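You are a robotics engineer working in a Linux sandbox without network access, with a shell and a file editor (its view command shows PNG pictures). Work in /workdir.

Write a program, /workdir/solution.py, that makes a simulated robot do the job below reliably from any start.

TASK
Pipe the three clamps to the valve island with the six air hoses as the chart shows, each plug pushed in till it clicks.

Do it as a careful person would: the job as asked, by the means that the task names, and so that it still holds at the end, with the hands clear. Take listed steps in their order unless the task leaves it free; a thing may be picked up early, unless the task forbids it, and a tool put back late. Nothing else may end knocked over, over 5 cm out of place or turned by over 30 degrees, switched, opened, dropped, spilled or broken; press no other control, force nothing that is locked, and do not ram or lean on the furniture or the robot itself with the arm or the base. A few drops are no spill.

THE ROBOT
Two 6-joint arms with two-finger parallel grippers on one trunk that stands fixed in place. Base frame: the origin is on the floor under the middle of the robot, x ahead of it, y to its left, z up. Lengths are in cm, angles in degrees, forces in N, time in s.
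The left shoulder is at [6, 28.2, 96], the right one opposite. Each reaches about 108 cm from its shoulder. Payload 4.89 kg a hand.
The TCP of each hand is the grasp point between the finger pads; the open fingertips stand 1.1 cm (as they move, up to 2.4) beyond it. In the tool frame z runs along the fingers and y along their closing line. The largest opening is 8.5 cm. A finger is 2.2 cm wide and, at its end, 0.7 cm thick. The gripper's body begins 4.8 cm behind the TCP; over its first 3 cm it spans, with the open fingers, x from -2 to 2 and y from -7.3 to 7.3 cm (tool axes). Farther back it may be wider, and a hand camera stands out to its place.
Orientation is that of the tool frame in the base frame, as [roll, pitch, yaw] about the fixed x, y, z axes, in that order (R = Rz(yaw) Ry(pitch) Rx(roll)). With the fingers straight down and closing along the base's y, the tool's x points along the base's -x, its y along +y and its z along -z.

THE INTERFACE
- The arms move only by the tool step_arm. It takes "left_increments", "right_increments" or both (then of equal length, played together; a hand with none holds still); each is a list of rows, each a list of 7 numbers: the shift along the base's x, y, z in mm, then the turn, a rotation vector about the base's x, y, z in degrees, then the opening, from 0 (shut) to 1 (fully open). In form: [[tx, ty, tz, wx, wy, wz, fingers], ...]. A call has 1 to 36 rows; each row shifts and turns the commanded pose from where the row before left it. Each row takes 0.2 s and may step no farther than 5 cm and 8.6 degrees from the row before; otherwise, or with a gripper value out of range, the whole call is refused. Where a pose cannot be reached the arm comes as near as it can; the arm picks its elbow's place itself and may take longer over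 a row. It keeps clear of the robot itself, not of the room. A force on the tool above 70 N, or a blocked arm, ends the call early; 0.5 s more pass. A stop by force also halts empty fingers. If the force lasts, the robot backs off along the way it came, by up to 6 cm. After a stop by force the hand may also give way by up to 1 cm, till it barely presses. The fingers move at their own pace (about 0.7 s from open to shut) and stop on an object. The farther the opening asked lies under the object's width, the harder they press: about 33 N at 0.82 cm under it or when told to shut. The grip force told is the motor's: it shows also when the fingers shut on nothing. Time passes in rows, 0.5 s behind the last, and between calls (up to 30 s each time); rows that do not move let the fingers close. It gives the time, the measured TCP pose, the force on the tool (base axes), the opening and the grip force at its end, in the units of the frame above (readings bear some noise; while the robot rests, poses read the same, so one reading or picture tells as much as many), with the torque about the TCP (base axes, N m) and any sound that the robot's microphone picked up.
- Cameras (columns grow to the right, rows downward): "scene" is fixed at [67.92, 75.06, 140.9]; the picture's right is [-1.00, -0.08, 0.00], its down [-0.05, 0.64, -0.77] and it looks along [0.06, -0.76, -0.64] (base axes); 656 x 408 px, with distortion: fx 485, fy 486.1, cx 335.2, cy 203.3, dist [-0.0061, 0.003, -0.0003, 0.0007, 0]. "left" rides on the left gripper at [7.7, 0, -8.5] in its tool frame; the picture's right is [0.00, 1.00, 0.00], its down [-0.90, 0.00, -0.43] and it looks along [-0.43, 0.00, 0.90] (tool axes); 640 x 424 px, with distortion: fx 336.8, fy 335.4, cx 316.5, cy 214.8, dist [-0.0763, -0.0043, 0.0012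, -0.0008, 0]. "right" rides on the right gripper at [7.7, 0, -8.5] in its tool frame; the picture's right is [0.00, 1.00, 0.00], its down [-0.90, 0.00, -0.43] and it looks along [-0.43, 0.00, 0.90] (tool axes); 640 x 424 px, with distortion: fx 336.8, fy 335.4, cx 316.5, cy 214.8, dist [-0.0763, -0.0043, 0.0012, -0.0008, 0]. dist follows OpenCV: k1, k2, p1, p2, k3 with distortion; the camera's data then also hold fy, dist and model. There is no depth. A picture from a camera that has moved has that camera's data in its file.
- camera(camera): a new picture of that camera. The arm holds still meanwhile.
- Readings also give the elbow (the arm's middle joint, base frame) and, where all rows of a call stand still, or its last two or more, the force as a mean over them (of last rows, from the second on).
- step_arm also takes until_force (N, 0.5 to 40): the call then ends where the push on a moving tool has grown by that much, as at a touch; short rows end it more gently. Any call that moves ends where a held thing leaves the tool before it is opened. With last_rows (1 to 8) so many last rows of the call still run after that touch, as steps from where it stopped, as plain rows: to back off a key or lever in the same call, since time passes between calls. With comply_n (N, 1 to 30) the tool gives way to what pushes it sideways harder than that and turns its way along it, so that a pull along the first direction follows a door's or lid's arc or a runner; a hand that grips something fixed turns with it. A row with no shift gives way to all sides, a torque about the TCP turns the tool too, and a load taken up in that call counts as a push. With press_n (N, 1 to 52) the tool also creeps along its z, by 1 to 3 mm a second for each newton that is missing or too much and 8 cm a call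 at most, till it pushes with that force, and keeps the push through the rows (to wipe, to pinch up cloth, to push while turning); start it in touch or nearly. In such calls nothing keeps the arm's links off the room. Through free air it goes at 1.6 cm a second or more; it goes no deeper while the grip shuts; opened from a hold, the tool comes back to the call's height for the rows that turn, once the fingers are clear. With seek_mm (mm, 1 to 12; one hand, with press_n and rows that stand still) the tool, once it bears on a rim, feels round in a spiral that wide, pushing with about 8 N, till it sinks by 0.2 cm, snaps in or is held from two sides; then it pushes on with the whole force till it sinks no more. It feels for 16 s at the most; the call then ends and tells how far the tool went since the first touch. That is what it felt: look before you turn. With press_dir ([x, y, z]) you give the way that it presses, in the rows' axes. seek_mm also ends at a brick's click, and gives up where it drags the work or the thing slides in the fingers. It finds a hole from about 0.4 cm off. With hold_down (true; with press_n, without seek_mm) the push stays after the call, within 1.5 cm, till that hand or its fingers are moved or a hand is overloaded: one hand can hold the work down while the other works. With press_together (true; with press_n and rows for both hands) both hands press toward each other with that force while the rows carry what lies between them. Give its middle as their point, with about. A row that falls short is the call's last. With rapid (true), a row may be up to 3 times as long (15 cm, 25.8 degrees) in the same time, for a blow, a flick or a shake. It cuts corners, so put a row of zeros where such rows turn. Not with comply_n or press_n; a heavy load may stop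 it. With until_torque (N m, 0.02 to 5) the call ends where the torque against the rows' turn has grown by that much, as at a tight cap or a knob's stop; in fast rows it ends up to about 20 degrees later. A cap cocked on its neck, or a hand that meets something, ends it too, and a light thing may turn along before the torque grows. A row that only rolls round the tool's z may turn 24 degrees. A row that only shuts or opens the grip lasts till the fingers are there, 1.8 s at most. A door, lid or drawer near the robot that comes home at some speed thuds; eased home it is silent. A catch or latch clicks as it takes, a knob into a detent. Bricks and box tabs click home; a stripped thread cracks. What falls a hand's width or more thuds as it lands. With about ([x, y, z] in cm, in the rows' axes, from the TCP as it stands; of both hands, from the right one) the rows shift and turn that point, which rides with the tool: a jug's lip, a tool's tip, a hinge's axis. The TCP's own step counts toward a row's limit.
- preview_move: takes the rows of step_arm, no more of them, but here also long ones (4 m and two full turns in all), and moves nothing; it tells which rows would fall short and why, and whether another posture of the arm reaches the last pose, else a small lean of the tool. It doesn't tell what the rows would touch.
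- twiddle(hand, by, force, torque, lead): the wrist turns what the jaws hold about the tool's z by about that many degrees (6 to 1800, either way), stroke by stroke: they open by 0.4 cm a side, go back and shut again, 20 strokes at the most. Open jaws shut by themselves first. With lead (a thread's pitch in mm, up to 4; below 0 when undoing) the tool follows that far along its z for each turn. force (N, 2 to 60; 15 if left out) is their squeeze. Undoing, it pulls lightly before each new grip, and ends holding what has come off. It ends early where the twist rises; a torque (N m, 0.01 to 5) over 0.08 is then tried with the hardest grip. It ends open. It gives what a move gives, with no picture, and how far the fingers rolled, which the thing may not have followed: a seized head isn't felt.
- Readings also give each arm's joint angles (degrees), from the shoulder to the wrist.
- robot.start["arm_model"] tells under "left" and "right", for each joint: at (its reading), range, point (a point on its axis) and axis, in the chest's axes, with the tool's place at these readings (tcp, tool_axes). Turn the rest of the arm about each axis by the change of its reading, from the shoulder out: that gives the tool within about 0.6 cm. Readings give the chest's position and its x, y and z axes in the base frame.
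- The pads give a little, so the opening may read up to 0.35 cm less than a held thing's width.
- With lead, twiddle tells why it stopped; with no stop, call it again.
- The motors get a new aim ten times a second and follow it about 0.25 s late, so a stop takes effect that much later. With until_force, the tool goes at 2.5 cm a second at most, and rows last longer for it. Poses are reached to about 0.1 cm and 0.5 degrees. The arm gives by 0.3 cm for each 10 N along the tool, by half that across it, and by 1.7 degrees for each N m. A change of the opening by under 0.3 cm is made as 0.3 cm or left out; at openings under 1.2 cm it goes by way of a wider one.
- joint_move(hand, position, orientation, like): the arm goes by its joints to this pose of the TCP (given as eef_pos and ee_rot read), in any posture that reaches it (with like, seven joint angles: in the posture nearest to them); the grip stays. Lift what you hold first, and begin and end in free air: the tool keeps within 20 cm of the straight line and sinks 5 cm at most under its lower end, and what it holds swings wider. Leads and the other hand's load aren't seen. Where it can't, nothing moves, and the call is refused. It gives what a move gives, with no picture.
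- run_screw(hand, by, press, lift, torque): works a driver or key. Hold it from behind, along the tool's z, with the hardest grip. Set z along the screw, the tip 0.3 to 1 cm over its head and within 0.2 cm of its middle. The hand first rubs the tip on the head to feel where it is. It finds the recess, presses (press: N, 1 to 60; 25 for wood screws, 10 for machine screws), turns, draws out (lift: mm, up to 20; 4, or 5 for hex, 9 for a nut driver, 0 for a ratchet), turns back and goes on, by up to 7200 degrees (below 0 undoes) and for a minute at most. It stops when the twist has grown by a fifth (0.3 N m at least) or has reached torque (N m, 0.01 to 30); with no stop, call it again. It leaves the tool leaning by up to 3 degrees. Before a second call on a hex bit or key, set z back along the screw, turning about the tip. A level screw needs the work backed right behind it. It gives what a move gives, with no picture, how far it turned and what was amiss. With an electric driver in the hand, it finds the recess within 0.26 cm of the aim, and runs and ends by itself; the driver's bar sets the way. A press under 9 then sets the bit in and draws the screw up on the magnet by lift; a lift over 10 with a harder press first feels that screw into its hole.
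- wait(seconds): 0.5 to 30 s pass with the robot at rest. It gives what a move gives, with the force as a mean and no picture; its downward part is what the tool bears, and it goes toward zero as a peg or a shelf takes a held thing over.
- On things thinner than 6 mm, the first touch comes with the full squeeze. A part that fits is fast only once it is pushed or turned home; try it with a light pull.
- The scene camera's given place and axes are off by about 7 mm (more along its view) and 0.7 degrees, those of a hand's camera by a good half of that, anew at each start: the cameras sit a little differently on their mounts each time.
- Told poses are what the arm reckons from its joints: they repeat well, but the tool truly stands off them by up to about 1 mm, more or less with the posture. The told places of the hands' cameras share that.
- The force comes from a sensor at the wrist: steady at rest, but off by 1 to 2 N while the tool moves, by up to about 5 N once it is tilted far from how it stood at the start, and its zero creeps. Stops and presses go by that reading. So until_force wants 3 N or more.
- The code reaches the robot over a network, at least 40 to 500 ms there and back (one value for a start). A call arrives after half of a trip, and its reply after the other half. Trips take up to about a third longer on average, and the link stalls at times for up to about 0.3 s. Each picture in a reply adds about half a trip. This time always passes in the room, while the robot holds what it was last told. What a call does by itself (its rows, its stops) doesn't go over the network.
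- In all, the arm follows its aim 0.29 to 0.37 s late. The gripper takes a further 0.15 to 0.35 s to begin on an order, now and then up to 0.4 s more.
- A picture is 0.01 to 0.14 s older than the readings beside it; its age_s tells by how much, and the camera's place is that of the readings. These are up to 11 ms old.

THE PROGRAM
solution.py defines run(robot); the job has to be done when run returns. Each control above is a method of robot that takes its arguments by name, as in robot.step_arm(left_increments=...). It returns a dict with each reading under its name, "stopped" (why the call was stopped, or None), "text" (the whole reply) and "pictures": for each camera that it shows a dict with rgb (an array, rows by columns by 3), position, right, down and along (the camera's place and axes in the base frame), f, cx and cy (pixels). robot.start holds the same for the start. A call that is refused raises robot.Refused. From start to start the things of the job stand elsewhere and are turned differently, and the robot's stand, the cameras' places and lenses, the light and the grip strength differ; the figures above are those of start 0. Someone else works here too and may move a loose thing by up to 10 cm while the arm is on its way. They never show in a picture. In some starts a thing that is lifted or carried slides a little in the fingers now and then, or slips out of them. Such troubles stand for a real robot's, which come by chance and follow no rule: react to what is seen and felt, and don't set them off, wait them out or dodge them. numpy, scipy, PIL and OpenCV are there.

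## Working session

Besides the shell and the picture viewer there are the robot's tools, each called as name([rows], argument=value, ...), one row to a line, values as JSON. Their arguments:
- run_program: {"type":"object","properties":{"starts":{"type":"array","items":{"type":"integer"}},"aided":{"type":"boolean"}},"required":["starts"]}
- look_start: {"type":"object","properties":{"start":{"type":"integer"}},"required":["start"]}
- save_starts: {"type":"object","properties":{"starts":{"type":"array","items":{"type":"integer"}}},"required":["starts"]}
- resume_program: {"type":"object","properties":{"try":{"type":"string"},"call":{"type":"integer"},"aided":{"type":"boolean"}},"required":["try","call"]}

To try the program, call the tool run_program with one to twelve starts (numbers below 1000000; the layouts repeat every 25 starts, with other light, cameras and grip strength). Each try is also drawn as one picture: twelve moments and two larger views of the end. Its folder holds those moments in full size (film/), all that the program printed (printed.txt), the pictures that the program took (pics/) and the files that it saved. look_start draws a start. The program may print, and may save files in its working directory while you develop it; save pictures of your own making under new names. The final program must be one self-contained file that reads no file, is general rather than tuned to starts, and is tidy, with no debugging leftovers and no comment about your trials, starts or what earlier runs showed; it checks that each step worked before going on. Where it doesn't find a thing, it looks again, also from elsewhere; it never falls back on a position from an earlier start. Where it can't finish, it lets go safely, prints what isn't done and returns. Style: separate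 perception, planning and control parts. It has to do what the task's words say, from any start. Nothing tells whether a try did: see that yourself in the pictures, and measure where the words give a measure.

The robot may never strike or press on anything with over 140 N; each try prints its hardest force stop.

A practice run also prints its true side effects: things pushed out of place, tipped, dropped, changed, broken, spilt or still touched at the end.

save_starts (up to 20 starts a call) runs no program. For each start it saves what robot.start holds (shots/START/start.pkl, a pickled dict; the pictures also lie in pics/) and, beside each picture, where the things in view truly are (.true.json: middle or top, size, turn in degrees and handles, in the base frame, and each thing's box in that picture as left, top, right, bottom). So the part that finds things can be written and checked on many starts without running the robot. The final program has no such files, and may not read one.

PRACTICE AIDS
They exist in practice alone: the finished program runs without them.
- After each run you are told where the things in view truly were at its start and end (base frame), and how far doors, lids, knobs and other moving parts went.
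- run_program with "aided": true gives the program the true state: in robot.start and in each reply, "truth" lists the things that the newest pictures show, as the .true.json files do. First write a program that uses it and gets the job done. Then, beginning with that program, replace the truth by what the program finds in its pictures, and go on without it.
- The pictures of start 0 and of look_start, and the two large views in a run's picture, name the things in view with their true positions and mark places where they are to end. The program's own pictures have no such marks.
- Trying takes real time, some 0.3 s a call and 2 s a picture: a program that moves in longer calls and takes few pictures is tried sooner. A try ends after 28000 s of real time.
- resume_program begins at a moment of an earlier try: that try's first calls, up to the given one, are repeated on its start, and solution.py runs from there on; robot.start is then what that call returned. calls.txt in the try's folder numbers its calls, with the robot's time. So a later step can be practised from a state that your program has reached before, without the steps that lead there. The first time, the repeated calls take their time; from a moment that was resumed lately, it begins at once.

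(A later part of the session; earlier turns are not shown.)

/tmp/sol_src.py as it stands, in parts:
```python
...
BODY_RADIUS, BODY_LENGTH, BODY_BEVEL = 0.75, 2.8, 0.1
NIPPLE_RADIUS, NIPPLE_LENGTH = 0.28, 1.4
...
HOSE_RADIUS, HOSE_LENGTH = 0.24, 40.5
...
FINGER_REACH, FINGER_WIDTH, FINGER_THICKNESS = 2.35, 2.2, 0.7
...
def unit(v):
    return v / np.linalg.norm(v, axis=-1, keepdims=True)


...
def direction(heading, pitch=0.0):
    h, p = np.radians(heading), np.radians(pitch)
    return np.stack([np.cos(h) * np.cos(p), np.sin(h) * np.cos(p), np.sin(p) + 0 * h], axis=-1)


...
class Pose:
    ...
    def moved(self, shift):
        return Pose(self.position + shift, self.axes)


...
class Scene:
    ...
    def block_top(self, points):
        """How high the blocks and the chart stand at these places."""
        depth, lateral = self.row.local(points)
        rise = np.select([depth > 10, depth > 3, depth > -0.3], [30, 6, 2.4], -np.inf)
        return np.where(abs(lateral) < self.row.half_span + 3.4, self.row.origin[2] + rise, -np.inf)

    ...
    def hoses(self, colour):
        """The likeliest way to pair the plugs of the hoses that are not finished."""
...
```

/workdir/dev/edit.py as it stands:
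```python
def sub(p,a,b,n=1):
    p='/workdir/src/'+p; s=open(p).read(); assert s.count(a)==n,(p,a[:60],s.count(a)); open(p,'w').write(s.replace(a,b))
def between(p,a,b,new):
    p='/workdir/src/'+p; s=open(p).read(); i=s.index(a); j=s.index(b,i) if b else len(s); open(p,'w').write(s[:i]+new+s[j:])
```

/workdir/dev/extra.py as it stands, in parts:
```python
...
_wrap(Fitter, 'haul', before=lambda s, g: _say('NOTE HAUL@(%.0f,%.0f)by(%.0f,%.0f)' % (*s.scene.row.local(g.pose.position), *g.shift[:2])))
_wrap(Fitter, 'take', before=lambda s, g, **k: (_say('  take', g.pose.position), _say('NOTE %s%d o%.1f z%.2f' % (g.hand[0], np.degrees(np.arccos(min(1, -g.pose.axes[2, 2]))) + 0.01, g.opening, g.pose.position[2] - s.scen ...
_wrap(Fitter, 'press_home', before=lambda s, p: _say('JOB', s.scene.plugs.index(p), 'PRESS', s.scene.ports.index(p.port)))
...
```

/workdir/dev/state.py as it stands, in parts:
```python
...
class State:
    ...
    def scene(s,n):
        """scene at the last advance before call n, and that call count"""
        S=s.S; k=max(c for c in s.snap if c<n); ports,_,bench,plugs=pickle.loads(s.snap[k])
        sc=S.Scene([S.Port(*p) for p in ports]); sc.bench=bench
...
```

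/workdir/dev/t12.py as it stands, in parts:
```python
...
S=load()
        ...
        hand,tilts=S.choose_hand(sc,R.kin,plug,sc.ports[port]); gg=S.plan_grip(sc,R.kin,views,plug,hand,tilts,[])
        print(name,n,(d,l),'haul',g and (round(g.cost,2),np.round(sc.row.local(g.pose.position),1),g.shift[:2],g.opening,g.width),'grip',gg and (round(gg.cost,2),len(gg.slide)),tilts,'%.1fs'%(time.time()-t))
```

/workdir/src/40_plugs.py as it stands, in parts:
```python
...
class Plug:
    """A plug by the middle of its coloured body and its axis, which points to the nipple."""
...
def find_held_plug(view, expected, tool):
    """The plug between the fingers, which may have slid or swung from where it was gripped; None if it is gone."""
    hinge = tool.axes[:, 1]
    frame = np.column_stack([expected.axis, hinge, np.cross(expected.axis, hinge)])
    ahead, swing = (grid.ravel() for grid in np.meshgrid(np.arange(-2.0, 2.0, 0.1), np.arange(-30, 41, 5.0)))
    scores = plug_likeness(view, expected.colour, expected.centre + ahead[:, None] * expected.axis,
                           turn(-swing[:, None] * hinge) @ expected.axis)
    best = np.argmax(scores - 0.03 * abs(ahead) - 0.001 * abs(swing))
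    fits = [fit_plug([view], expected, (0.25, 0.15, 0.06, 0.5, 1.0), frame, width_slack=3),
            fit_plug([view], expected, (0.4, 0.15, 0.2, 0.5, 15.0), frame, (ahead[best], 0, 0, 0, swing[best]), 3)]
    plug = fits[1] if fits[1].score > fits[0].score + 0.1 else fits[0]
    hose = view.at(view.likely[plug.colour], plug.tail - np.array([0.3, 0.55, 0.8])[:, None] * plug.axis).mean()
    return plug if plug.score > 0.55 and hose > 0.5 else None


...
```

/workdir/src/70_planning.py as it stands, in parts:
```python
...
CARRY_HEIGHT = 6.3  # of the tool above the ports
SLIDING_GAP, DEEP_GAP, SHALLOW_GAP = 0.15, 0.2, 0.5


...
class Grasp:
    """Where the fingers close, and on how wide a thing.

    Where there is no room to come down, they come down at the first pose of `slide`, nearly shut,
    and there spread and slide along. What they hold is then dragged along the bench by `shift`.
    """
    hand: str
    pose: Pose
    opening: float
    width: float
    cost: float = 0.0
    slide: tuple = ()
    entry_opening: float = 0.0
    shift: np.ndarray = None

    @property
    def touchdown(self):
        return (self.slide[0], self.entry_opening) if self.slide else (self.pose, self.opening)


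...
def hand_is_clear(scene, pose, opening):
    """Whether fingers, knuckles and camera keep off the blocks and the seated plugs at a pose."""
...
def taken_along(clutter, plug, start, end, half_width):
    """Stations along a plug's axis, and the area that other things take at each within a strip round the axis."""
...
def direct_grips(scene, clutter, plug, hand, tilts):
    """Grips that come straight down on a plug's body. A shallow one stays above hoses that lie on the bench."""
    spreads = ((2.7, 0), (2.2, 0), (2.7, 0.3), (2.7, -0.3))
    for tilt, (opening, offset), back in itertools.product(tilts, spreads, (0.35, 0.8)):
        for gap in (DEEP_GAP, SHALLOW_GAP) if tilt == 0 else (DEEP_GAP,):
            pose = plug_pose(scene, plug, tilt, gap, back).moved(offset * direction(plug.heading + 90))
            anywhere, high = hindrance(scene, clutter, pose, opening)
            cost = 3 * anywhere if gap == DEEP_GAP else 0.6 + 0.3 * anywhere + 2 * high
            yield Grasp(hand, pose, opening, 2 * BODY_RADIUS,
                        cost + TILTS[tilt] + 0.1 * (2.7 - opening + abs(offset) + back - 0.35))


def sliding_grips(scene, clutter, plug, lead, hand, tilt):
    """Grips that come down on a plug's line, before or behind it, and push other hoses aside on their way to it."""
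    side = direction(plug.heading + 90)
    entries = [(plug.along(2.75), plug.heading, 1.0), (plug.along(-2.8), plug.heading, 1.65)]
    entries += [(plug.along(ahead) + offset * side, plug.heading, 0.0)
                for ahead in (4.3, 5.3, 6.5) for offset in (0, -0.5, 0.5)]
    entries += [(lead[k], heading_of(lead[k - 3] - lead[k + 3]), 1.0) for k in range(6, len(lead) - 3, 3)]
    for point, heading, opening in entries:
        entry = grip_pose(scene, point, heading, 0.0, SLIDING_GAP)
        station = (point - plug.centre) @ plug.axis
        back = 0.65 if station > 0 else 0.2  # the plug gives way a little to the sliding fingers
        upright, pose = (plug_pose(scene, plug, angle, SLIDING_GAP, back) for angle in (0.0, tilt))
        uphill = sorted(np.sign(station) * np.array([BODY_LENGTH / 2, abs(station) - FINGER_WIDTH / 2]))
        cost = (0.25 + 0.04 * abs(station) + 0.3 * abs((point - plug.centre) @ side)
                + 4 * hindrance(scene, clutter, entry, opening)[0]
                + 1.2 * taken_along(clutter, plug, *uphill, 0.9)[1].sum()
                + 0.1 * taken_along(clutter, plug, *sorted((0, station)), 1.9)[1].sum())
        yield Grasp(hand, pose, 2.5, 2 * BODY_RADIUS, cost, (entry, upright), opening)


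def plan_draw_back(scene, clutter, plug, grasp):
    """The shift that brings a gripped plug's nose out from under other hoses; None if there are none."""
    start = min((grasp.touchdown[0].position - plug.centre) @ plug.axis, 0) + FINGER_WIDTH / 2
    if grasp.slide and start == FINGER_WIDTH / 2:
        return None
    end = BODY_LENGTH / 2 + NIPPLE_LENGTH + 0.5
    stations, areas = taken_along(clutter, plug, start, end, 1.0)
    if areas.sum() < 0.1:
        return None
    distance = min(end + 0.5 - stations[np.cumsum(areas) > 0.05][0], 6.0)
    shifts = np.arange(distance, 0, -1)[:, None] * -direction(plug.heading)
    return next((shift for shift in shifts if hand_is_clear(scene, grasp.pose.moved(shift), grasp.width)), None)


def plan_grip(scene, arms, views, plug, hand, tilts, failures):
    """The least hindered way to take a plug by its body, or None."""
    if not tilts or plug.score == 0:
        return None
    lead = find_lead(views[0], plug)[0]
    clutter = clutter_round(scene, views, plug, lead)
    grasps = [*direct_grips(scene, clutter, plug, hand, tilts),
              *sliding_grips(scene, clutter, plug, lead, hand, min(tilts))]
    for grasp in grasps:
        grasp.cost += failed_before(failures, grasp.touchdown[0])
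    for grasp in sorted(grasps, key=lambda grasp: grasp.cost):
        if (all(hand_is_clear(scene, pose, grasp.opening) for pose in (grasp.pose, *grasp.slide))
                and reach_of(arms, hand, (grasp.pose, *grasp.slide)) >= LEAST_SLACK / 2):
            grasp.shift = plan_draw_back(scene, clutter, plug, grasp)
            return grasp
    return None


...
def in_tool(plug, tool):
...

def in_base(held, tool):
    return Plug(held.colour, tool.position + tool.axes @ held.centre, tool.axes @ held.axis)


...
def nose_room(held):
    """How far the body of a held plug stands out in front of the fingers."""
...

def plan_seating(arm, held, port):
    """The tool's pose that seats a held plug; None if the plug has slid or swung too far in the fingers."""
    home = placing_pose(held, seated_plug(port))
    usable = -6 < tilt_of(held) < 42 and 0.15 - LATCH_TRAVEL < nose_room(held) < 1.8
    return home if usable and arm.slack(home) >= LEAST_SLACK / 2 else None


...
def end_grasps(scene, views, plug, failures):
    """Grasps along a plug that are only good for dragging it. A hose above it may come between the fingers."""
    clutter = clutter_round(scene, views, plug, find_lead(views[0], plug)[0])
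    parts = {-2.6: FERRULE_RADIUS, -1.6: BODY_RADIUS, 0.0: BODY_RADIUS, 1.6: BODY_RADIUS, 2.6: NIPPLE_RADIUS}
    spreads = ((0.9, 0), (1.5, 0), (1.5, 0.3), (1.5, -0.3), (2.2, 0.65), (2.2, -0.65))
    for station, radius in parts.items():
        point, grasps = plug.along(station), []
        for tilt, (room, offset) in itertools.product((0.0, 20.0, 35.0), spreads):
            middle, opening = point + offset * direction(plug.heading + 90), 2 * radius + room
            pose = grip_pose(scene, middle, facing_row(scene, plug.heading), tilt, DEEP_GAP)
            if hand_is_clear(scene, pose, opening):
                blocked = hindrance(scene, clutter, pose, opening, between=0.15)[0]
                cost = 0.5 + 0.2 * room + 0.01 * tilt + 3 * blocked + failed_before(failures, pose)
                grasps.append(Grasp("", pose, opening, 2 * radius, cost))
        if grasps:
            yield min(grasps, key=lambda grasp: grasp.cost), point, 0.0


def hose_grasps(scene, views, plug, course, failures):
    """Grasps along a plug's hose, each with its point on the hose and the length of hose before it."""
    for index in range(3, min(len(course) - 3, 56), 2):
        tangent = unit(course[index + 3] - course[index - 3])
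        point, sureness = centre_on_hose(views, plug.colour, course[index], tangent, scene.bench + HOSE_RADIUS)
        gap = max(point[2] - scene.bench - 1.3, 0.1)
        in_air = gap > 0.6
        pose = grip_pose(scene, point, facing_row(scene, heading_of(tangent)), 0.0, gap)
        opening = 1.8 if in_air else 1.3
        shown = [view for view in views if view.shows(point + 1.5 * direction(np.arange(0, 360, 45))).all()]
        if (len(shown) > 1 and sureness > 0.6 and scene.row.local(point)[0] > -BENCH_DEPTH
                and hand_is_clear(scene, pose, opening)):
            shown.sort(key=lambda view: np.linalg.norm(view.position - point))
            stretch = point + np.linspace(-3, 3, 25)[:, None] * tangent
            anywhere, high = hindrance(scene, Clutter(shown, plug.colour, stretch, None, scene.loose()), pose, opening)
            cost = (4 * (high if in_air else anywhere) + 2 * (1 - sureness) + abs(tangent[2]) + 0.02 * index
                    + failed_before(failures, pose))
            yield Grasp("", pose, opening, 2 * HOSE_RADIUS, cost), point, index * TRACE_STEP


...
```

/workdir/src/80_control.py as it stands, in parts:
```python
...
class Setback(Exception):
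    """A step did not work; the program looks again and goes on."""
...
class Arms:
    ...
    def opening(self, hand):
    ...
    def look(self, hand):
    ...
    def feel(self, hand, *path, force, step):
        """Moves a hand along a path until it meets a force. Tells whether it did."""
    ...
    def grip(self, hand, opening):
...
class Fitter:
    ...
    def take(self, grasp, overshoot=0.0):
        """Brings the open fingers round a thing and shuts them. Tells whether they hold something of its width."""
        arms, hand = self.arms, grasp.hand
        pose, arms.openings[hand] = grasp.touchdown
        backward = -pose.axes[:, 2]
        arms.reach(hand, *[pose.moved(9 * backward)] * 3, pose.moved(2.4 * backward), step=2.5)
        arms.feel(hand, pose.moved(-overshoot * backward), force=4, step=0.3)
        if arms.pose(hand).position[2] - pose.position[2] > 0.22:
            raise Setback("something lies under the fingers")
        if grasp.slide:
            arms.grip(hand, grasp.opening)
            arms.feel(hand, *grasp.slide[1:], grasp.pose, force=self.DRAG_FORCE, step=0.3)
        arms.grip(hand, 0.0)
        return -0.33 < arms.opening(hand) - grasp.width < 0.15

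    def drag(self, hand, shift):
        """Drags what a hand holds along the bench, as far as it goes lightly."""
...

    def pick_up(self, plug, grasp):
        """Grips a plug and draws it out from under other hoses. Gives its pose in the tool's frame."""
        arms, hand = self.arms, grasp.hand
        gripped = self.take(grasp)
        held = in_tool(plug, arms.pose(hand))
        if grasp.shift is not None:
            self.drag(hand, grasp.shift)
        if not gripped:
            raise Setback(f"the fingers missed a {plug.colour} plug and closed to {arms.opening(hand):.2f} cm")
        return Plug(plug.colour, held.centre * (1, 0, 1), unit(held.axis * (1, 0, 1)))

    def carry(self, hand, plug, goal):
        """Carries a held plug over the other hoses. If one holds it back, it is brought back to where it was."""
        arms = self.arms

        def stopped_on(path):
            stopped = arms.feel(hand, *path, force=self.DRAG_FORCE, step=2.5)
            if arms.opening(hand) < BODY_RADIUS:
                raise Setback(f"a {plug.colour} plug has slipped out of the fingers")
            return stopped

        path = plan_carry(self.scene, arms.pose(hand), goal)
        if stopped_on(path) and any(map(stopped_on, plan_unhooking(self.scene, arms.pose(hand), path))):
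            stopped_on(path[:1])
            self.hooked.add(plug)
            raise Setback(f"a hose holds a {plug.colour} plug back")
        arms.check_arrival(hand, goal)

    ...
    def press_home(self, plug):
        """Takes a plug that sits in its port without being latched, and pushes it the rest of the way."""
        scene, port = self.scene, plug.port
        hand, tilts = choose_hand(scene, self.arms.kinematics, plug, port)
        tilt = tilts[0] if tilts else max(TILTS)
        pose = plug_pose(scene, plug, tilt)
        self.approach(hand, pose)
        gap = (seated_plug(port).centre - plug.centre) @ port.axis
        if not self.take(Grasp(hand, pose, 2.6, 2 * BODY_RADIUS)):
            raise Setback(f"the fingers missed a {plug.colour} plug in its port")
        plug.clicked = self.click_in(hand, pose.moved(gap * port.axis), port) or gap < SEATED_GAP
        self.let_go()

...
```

View /workdir/v/a.png

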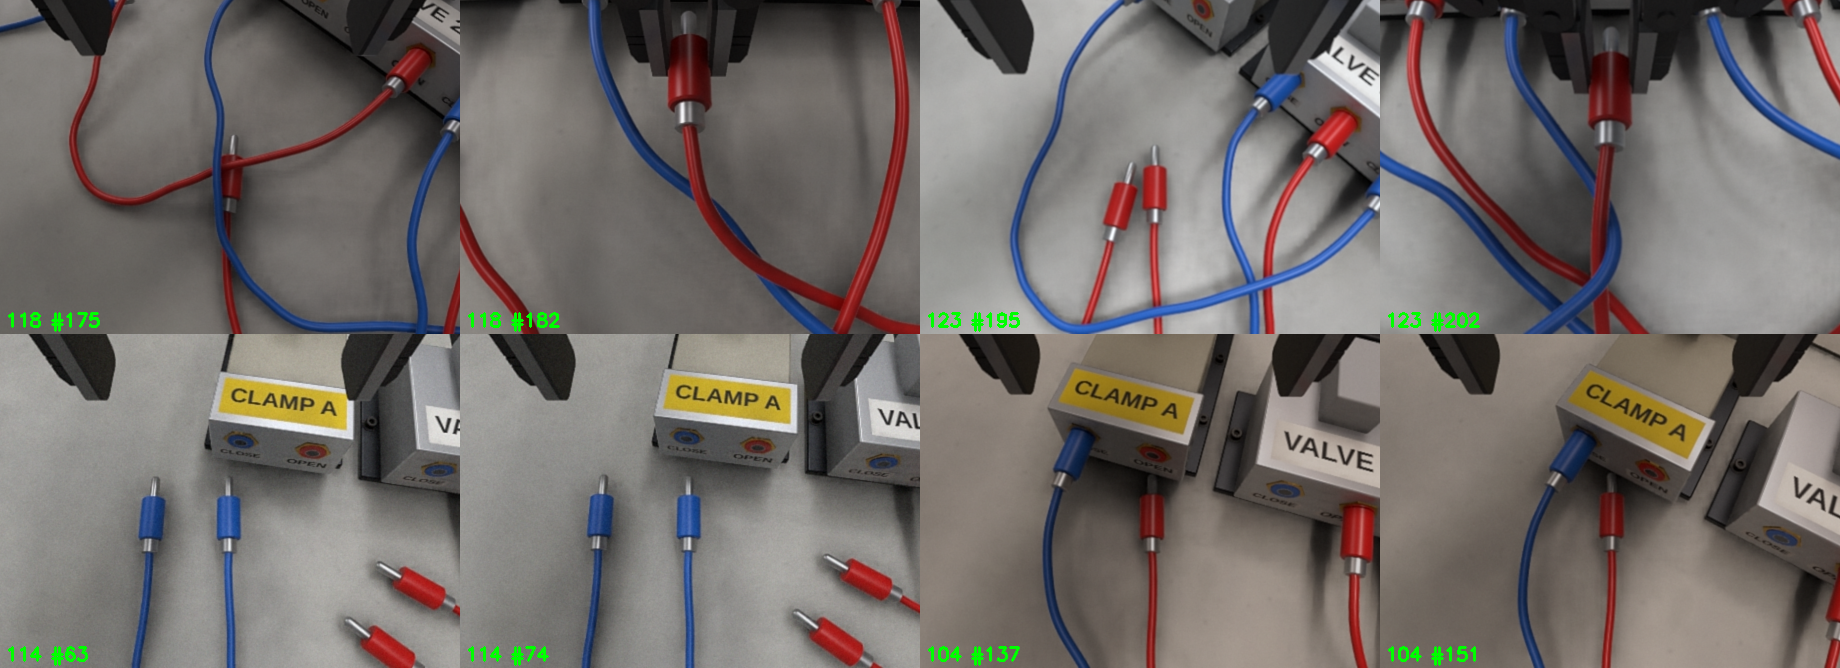

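```bash
cd /workdir/dev && python3 - <<'E'
from edit import *
f='70_planning.py'
between(f,'def plan_draw_back(','def plan_grip(','''def plan_draw_back(scene, clutter, plug, grasp):
    """The shift that brings a gripped plug's nose out from under other hoses and the ports' collars, or None."""
    entry = (grasp.touchdown[0].position - plug.centre) @ plug.axis
    if grasp.slide and entry > 0:
        return None
    end = BODY_LENGTH / 2 + NIPPLE_LENGTH + 0.5
    stations, areas = taken_along(clutter, plug, min(entry, 0) + FINGER_WIDTH / 2, end, 1.0)
    distance = min(end + 0.5 - stations[np.cumsum(areas) > 0.05][0], 6.0) if areas.sum() > 0.1 else 0.0
    if scene.block_top(plug.tip + 0.6 * scene.row.axis) > scene.bench:
        distance = max(distance, 1.5)
    shifts = np.arange(distance, 0, -1)[:, None] * -direction(plug.heading)
    return next((shift for shift in shifts if hand_is_clear(scene, grasp.pose.moved(shift), 2 * BODY_RADIUS)), None)


''')
sub(f,'''    """Where the fingers close, and on how wide a thing.
''','''    """Where the fingers close, from which opening, and the least and most that they may close to.
''')
sub(f,"    width: float\n","    widths: tuple\n")
sub(f,"SLIDING_GAP, DEEP_GAP, SHALLOW_GAP = 0.15, 0.2, 0.5\n","SLIDING_GAP, DEEP_GAP, SHALLOW_GAP = 0.15, 0.2, 0.5  # under the fingertips\nBODY_WIDTHS, HOSE_WIDTHS = (1.17, 1.65), (0.15, 0.63)  # as the gripper reads them\n")
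sub(f,"Grasp(hand, pose, opening, 2 * BODY_RADIUS,","Grasp(hand, pose, opening, BODY_WIDTHS,")
sub(f,"Grasp(hand, pose, 2.5, 2 * BODY_RADIUS,","Grasp(hand, pose, 2.5, BODY_WIDTHS,")
sub(f,'Grasp("", pose, opening, 2 * radius, cost)','Grasp("", pose, opening, (HOSE_WIDTHS[0], BODY_WIDTHS[1]), cost)')
sub(f,'Grasp("", pose, opening, 2 * HOSE_RADIUS, cost)','Grasp("", pose, opening, HOSE_WIDTHS, cost)')
sub(f,'''def plan_seating(''','''def plan_regrip(scene, tool, plug, opening):
    """A better place for the fingers along a plug that has moved on the bench between them; None if this one does."""
    surplus = nose_room(in_tool(plug, tool)) - 0.75
    pose = tool.moved(surplus * direction(plug.heading))
    return pose if abs(surplus) > 0.5 and hand_is_clear(scene, pose, opening) else None


def plan_seating(''')
sub(f,'''def in_base(held''','''def as_gripped(plug, tool):
    """A plug's pose in the tool's frame once the pads have centred it."""
    held = in_tool(plug, tool)
    return Plug(plug.colour, held.centre * (1, 0, 1), unit(held.axis * (1, 0, 1)))


def in_base(held''')
f='80_control.py'
sub(f,"Grasp(hand, pose, 2.6, 2 * BODY_RADIUS)","Grasp(hand, pose, 2.6, BODY_WIDTHS)")
sub(f,"        return -0.33 < arms.opening(hand) - grasp.width < 0.15\n","        return grasp.widths[0] < arms.opening(hand) < grasp.widths[1]\n")
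between(f,'    def pick_up(','    def carry(','''    def pick_up(self, plug, grasp):
        """Grips a plug and draws it out from under other hoses. Gives its pose in the tool's frame."""
        arms, hand = self.arms, grasp.hand
        if self.take(grasp) and grasp.slide:
            plug = self.correct_grip(plug, grasp)
        held = as_gripped(plug, arms.pose(hand))
        if grasp.shift is not None:
            self.drag(hand, grasp.shift)
        if not BODY_WIDTHS[0] < arms.opening(hand) < BODY_WIDTHS[1]:
            raise Setback(f"the fingers missed a {plug.colour} plug and closed to {arms.opening(hand):.2f} cm")
        return held

    def correct_grip(self, plug, grasp):
        """Looks whether a plug gave way to the sliding fingers, and follows it. Gives the plug as it lies now."""
        arms, hand = self.arms, grasp.hand
        tool = arms.pose(hand)
        seen = find_held_plug(arms.look(hand), in_base(as_gripped(plug, tool), tool), tool)
        better = seen and plan_regrip(self.scene, tool, seen, grasp.opening)
        if not better:
            return plug
        arms.grip(hand, grasp.opening)
        arms.feel(hand, better, force=self.DRAG_FORCE, step=0.3)
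        arms.grip(hand, 0.0)
        return replace(plug, centre=seen.centre)

''')
sub('40_plugs.py',"np.arange(-2.0, 2.0, 0.1), np.arange(-30, 41, 5.0)","np.arange(-2.4, 2.0, 0.1), np.arange(-30, 41, 5.0)")
E
sed -i 's/g.width < 1/g.widths != BODY_WIDTHS/' extra.py; sed -i 's/g.opening,g.width)/g.opening,g.widths)/' t12.py
echo "_wrap(_G, 'plan_regrip', after=lambda r, sc, t, p, o: _say('NOTE', ('REGRIP' if r else 'ok') + '%.1f' % nose_room(in_tool(p, t))))" >> extra.py
python3 mkresume.py 4 023_start118:173 023_start123:193 023_start104:135; ./build.sh; python3 unused.py; cd ..;  awk 'length>120{print FILENAME":"FNR": "$0}' src/*.py
```

```text
023_start118 resume at call 170 time 450.5
023_start123 resume at call 190 time 505.5
023_start104 resume at call 132 time 372.3
2117 solution.py
once: ['run']
src/60_scene.py:88:                      for plug in find_plugs(view, self.bench + BODY_RADIUS, partial(self.in_sight, view, self.block_top))
src/60_scene.py:94:                 ranked.append((plug.score + 0.15 * confirmed - 0.004 * np.linalg.norm(plug.centre - view.position), plug))
```

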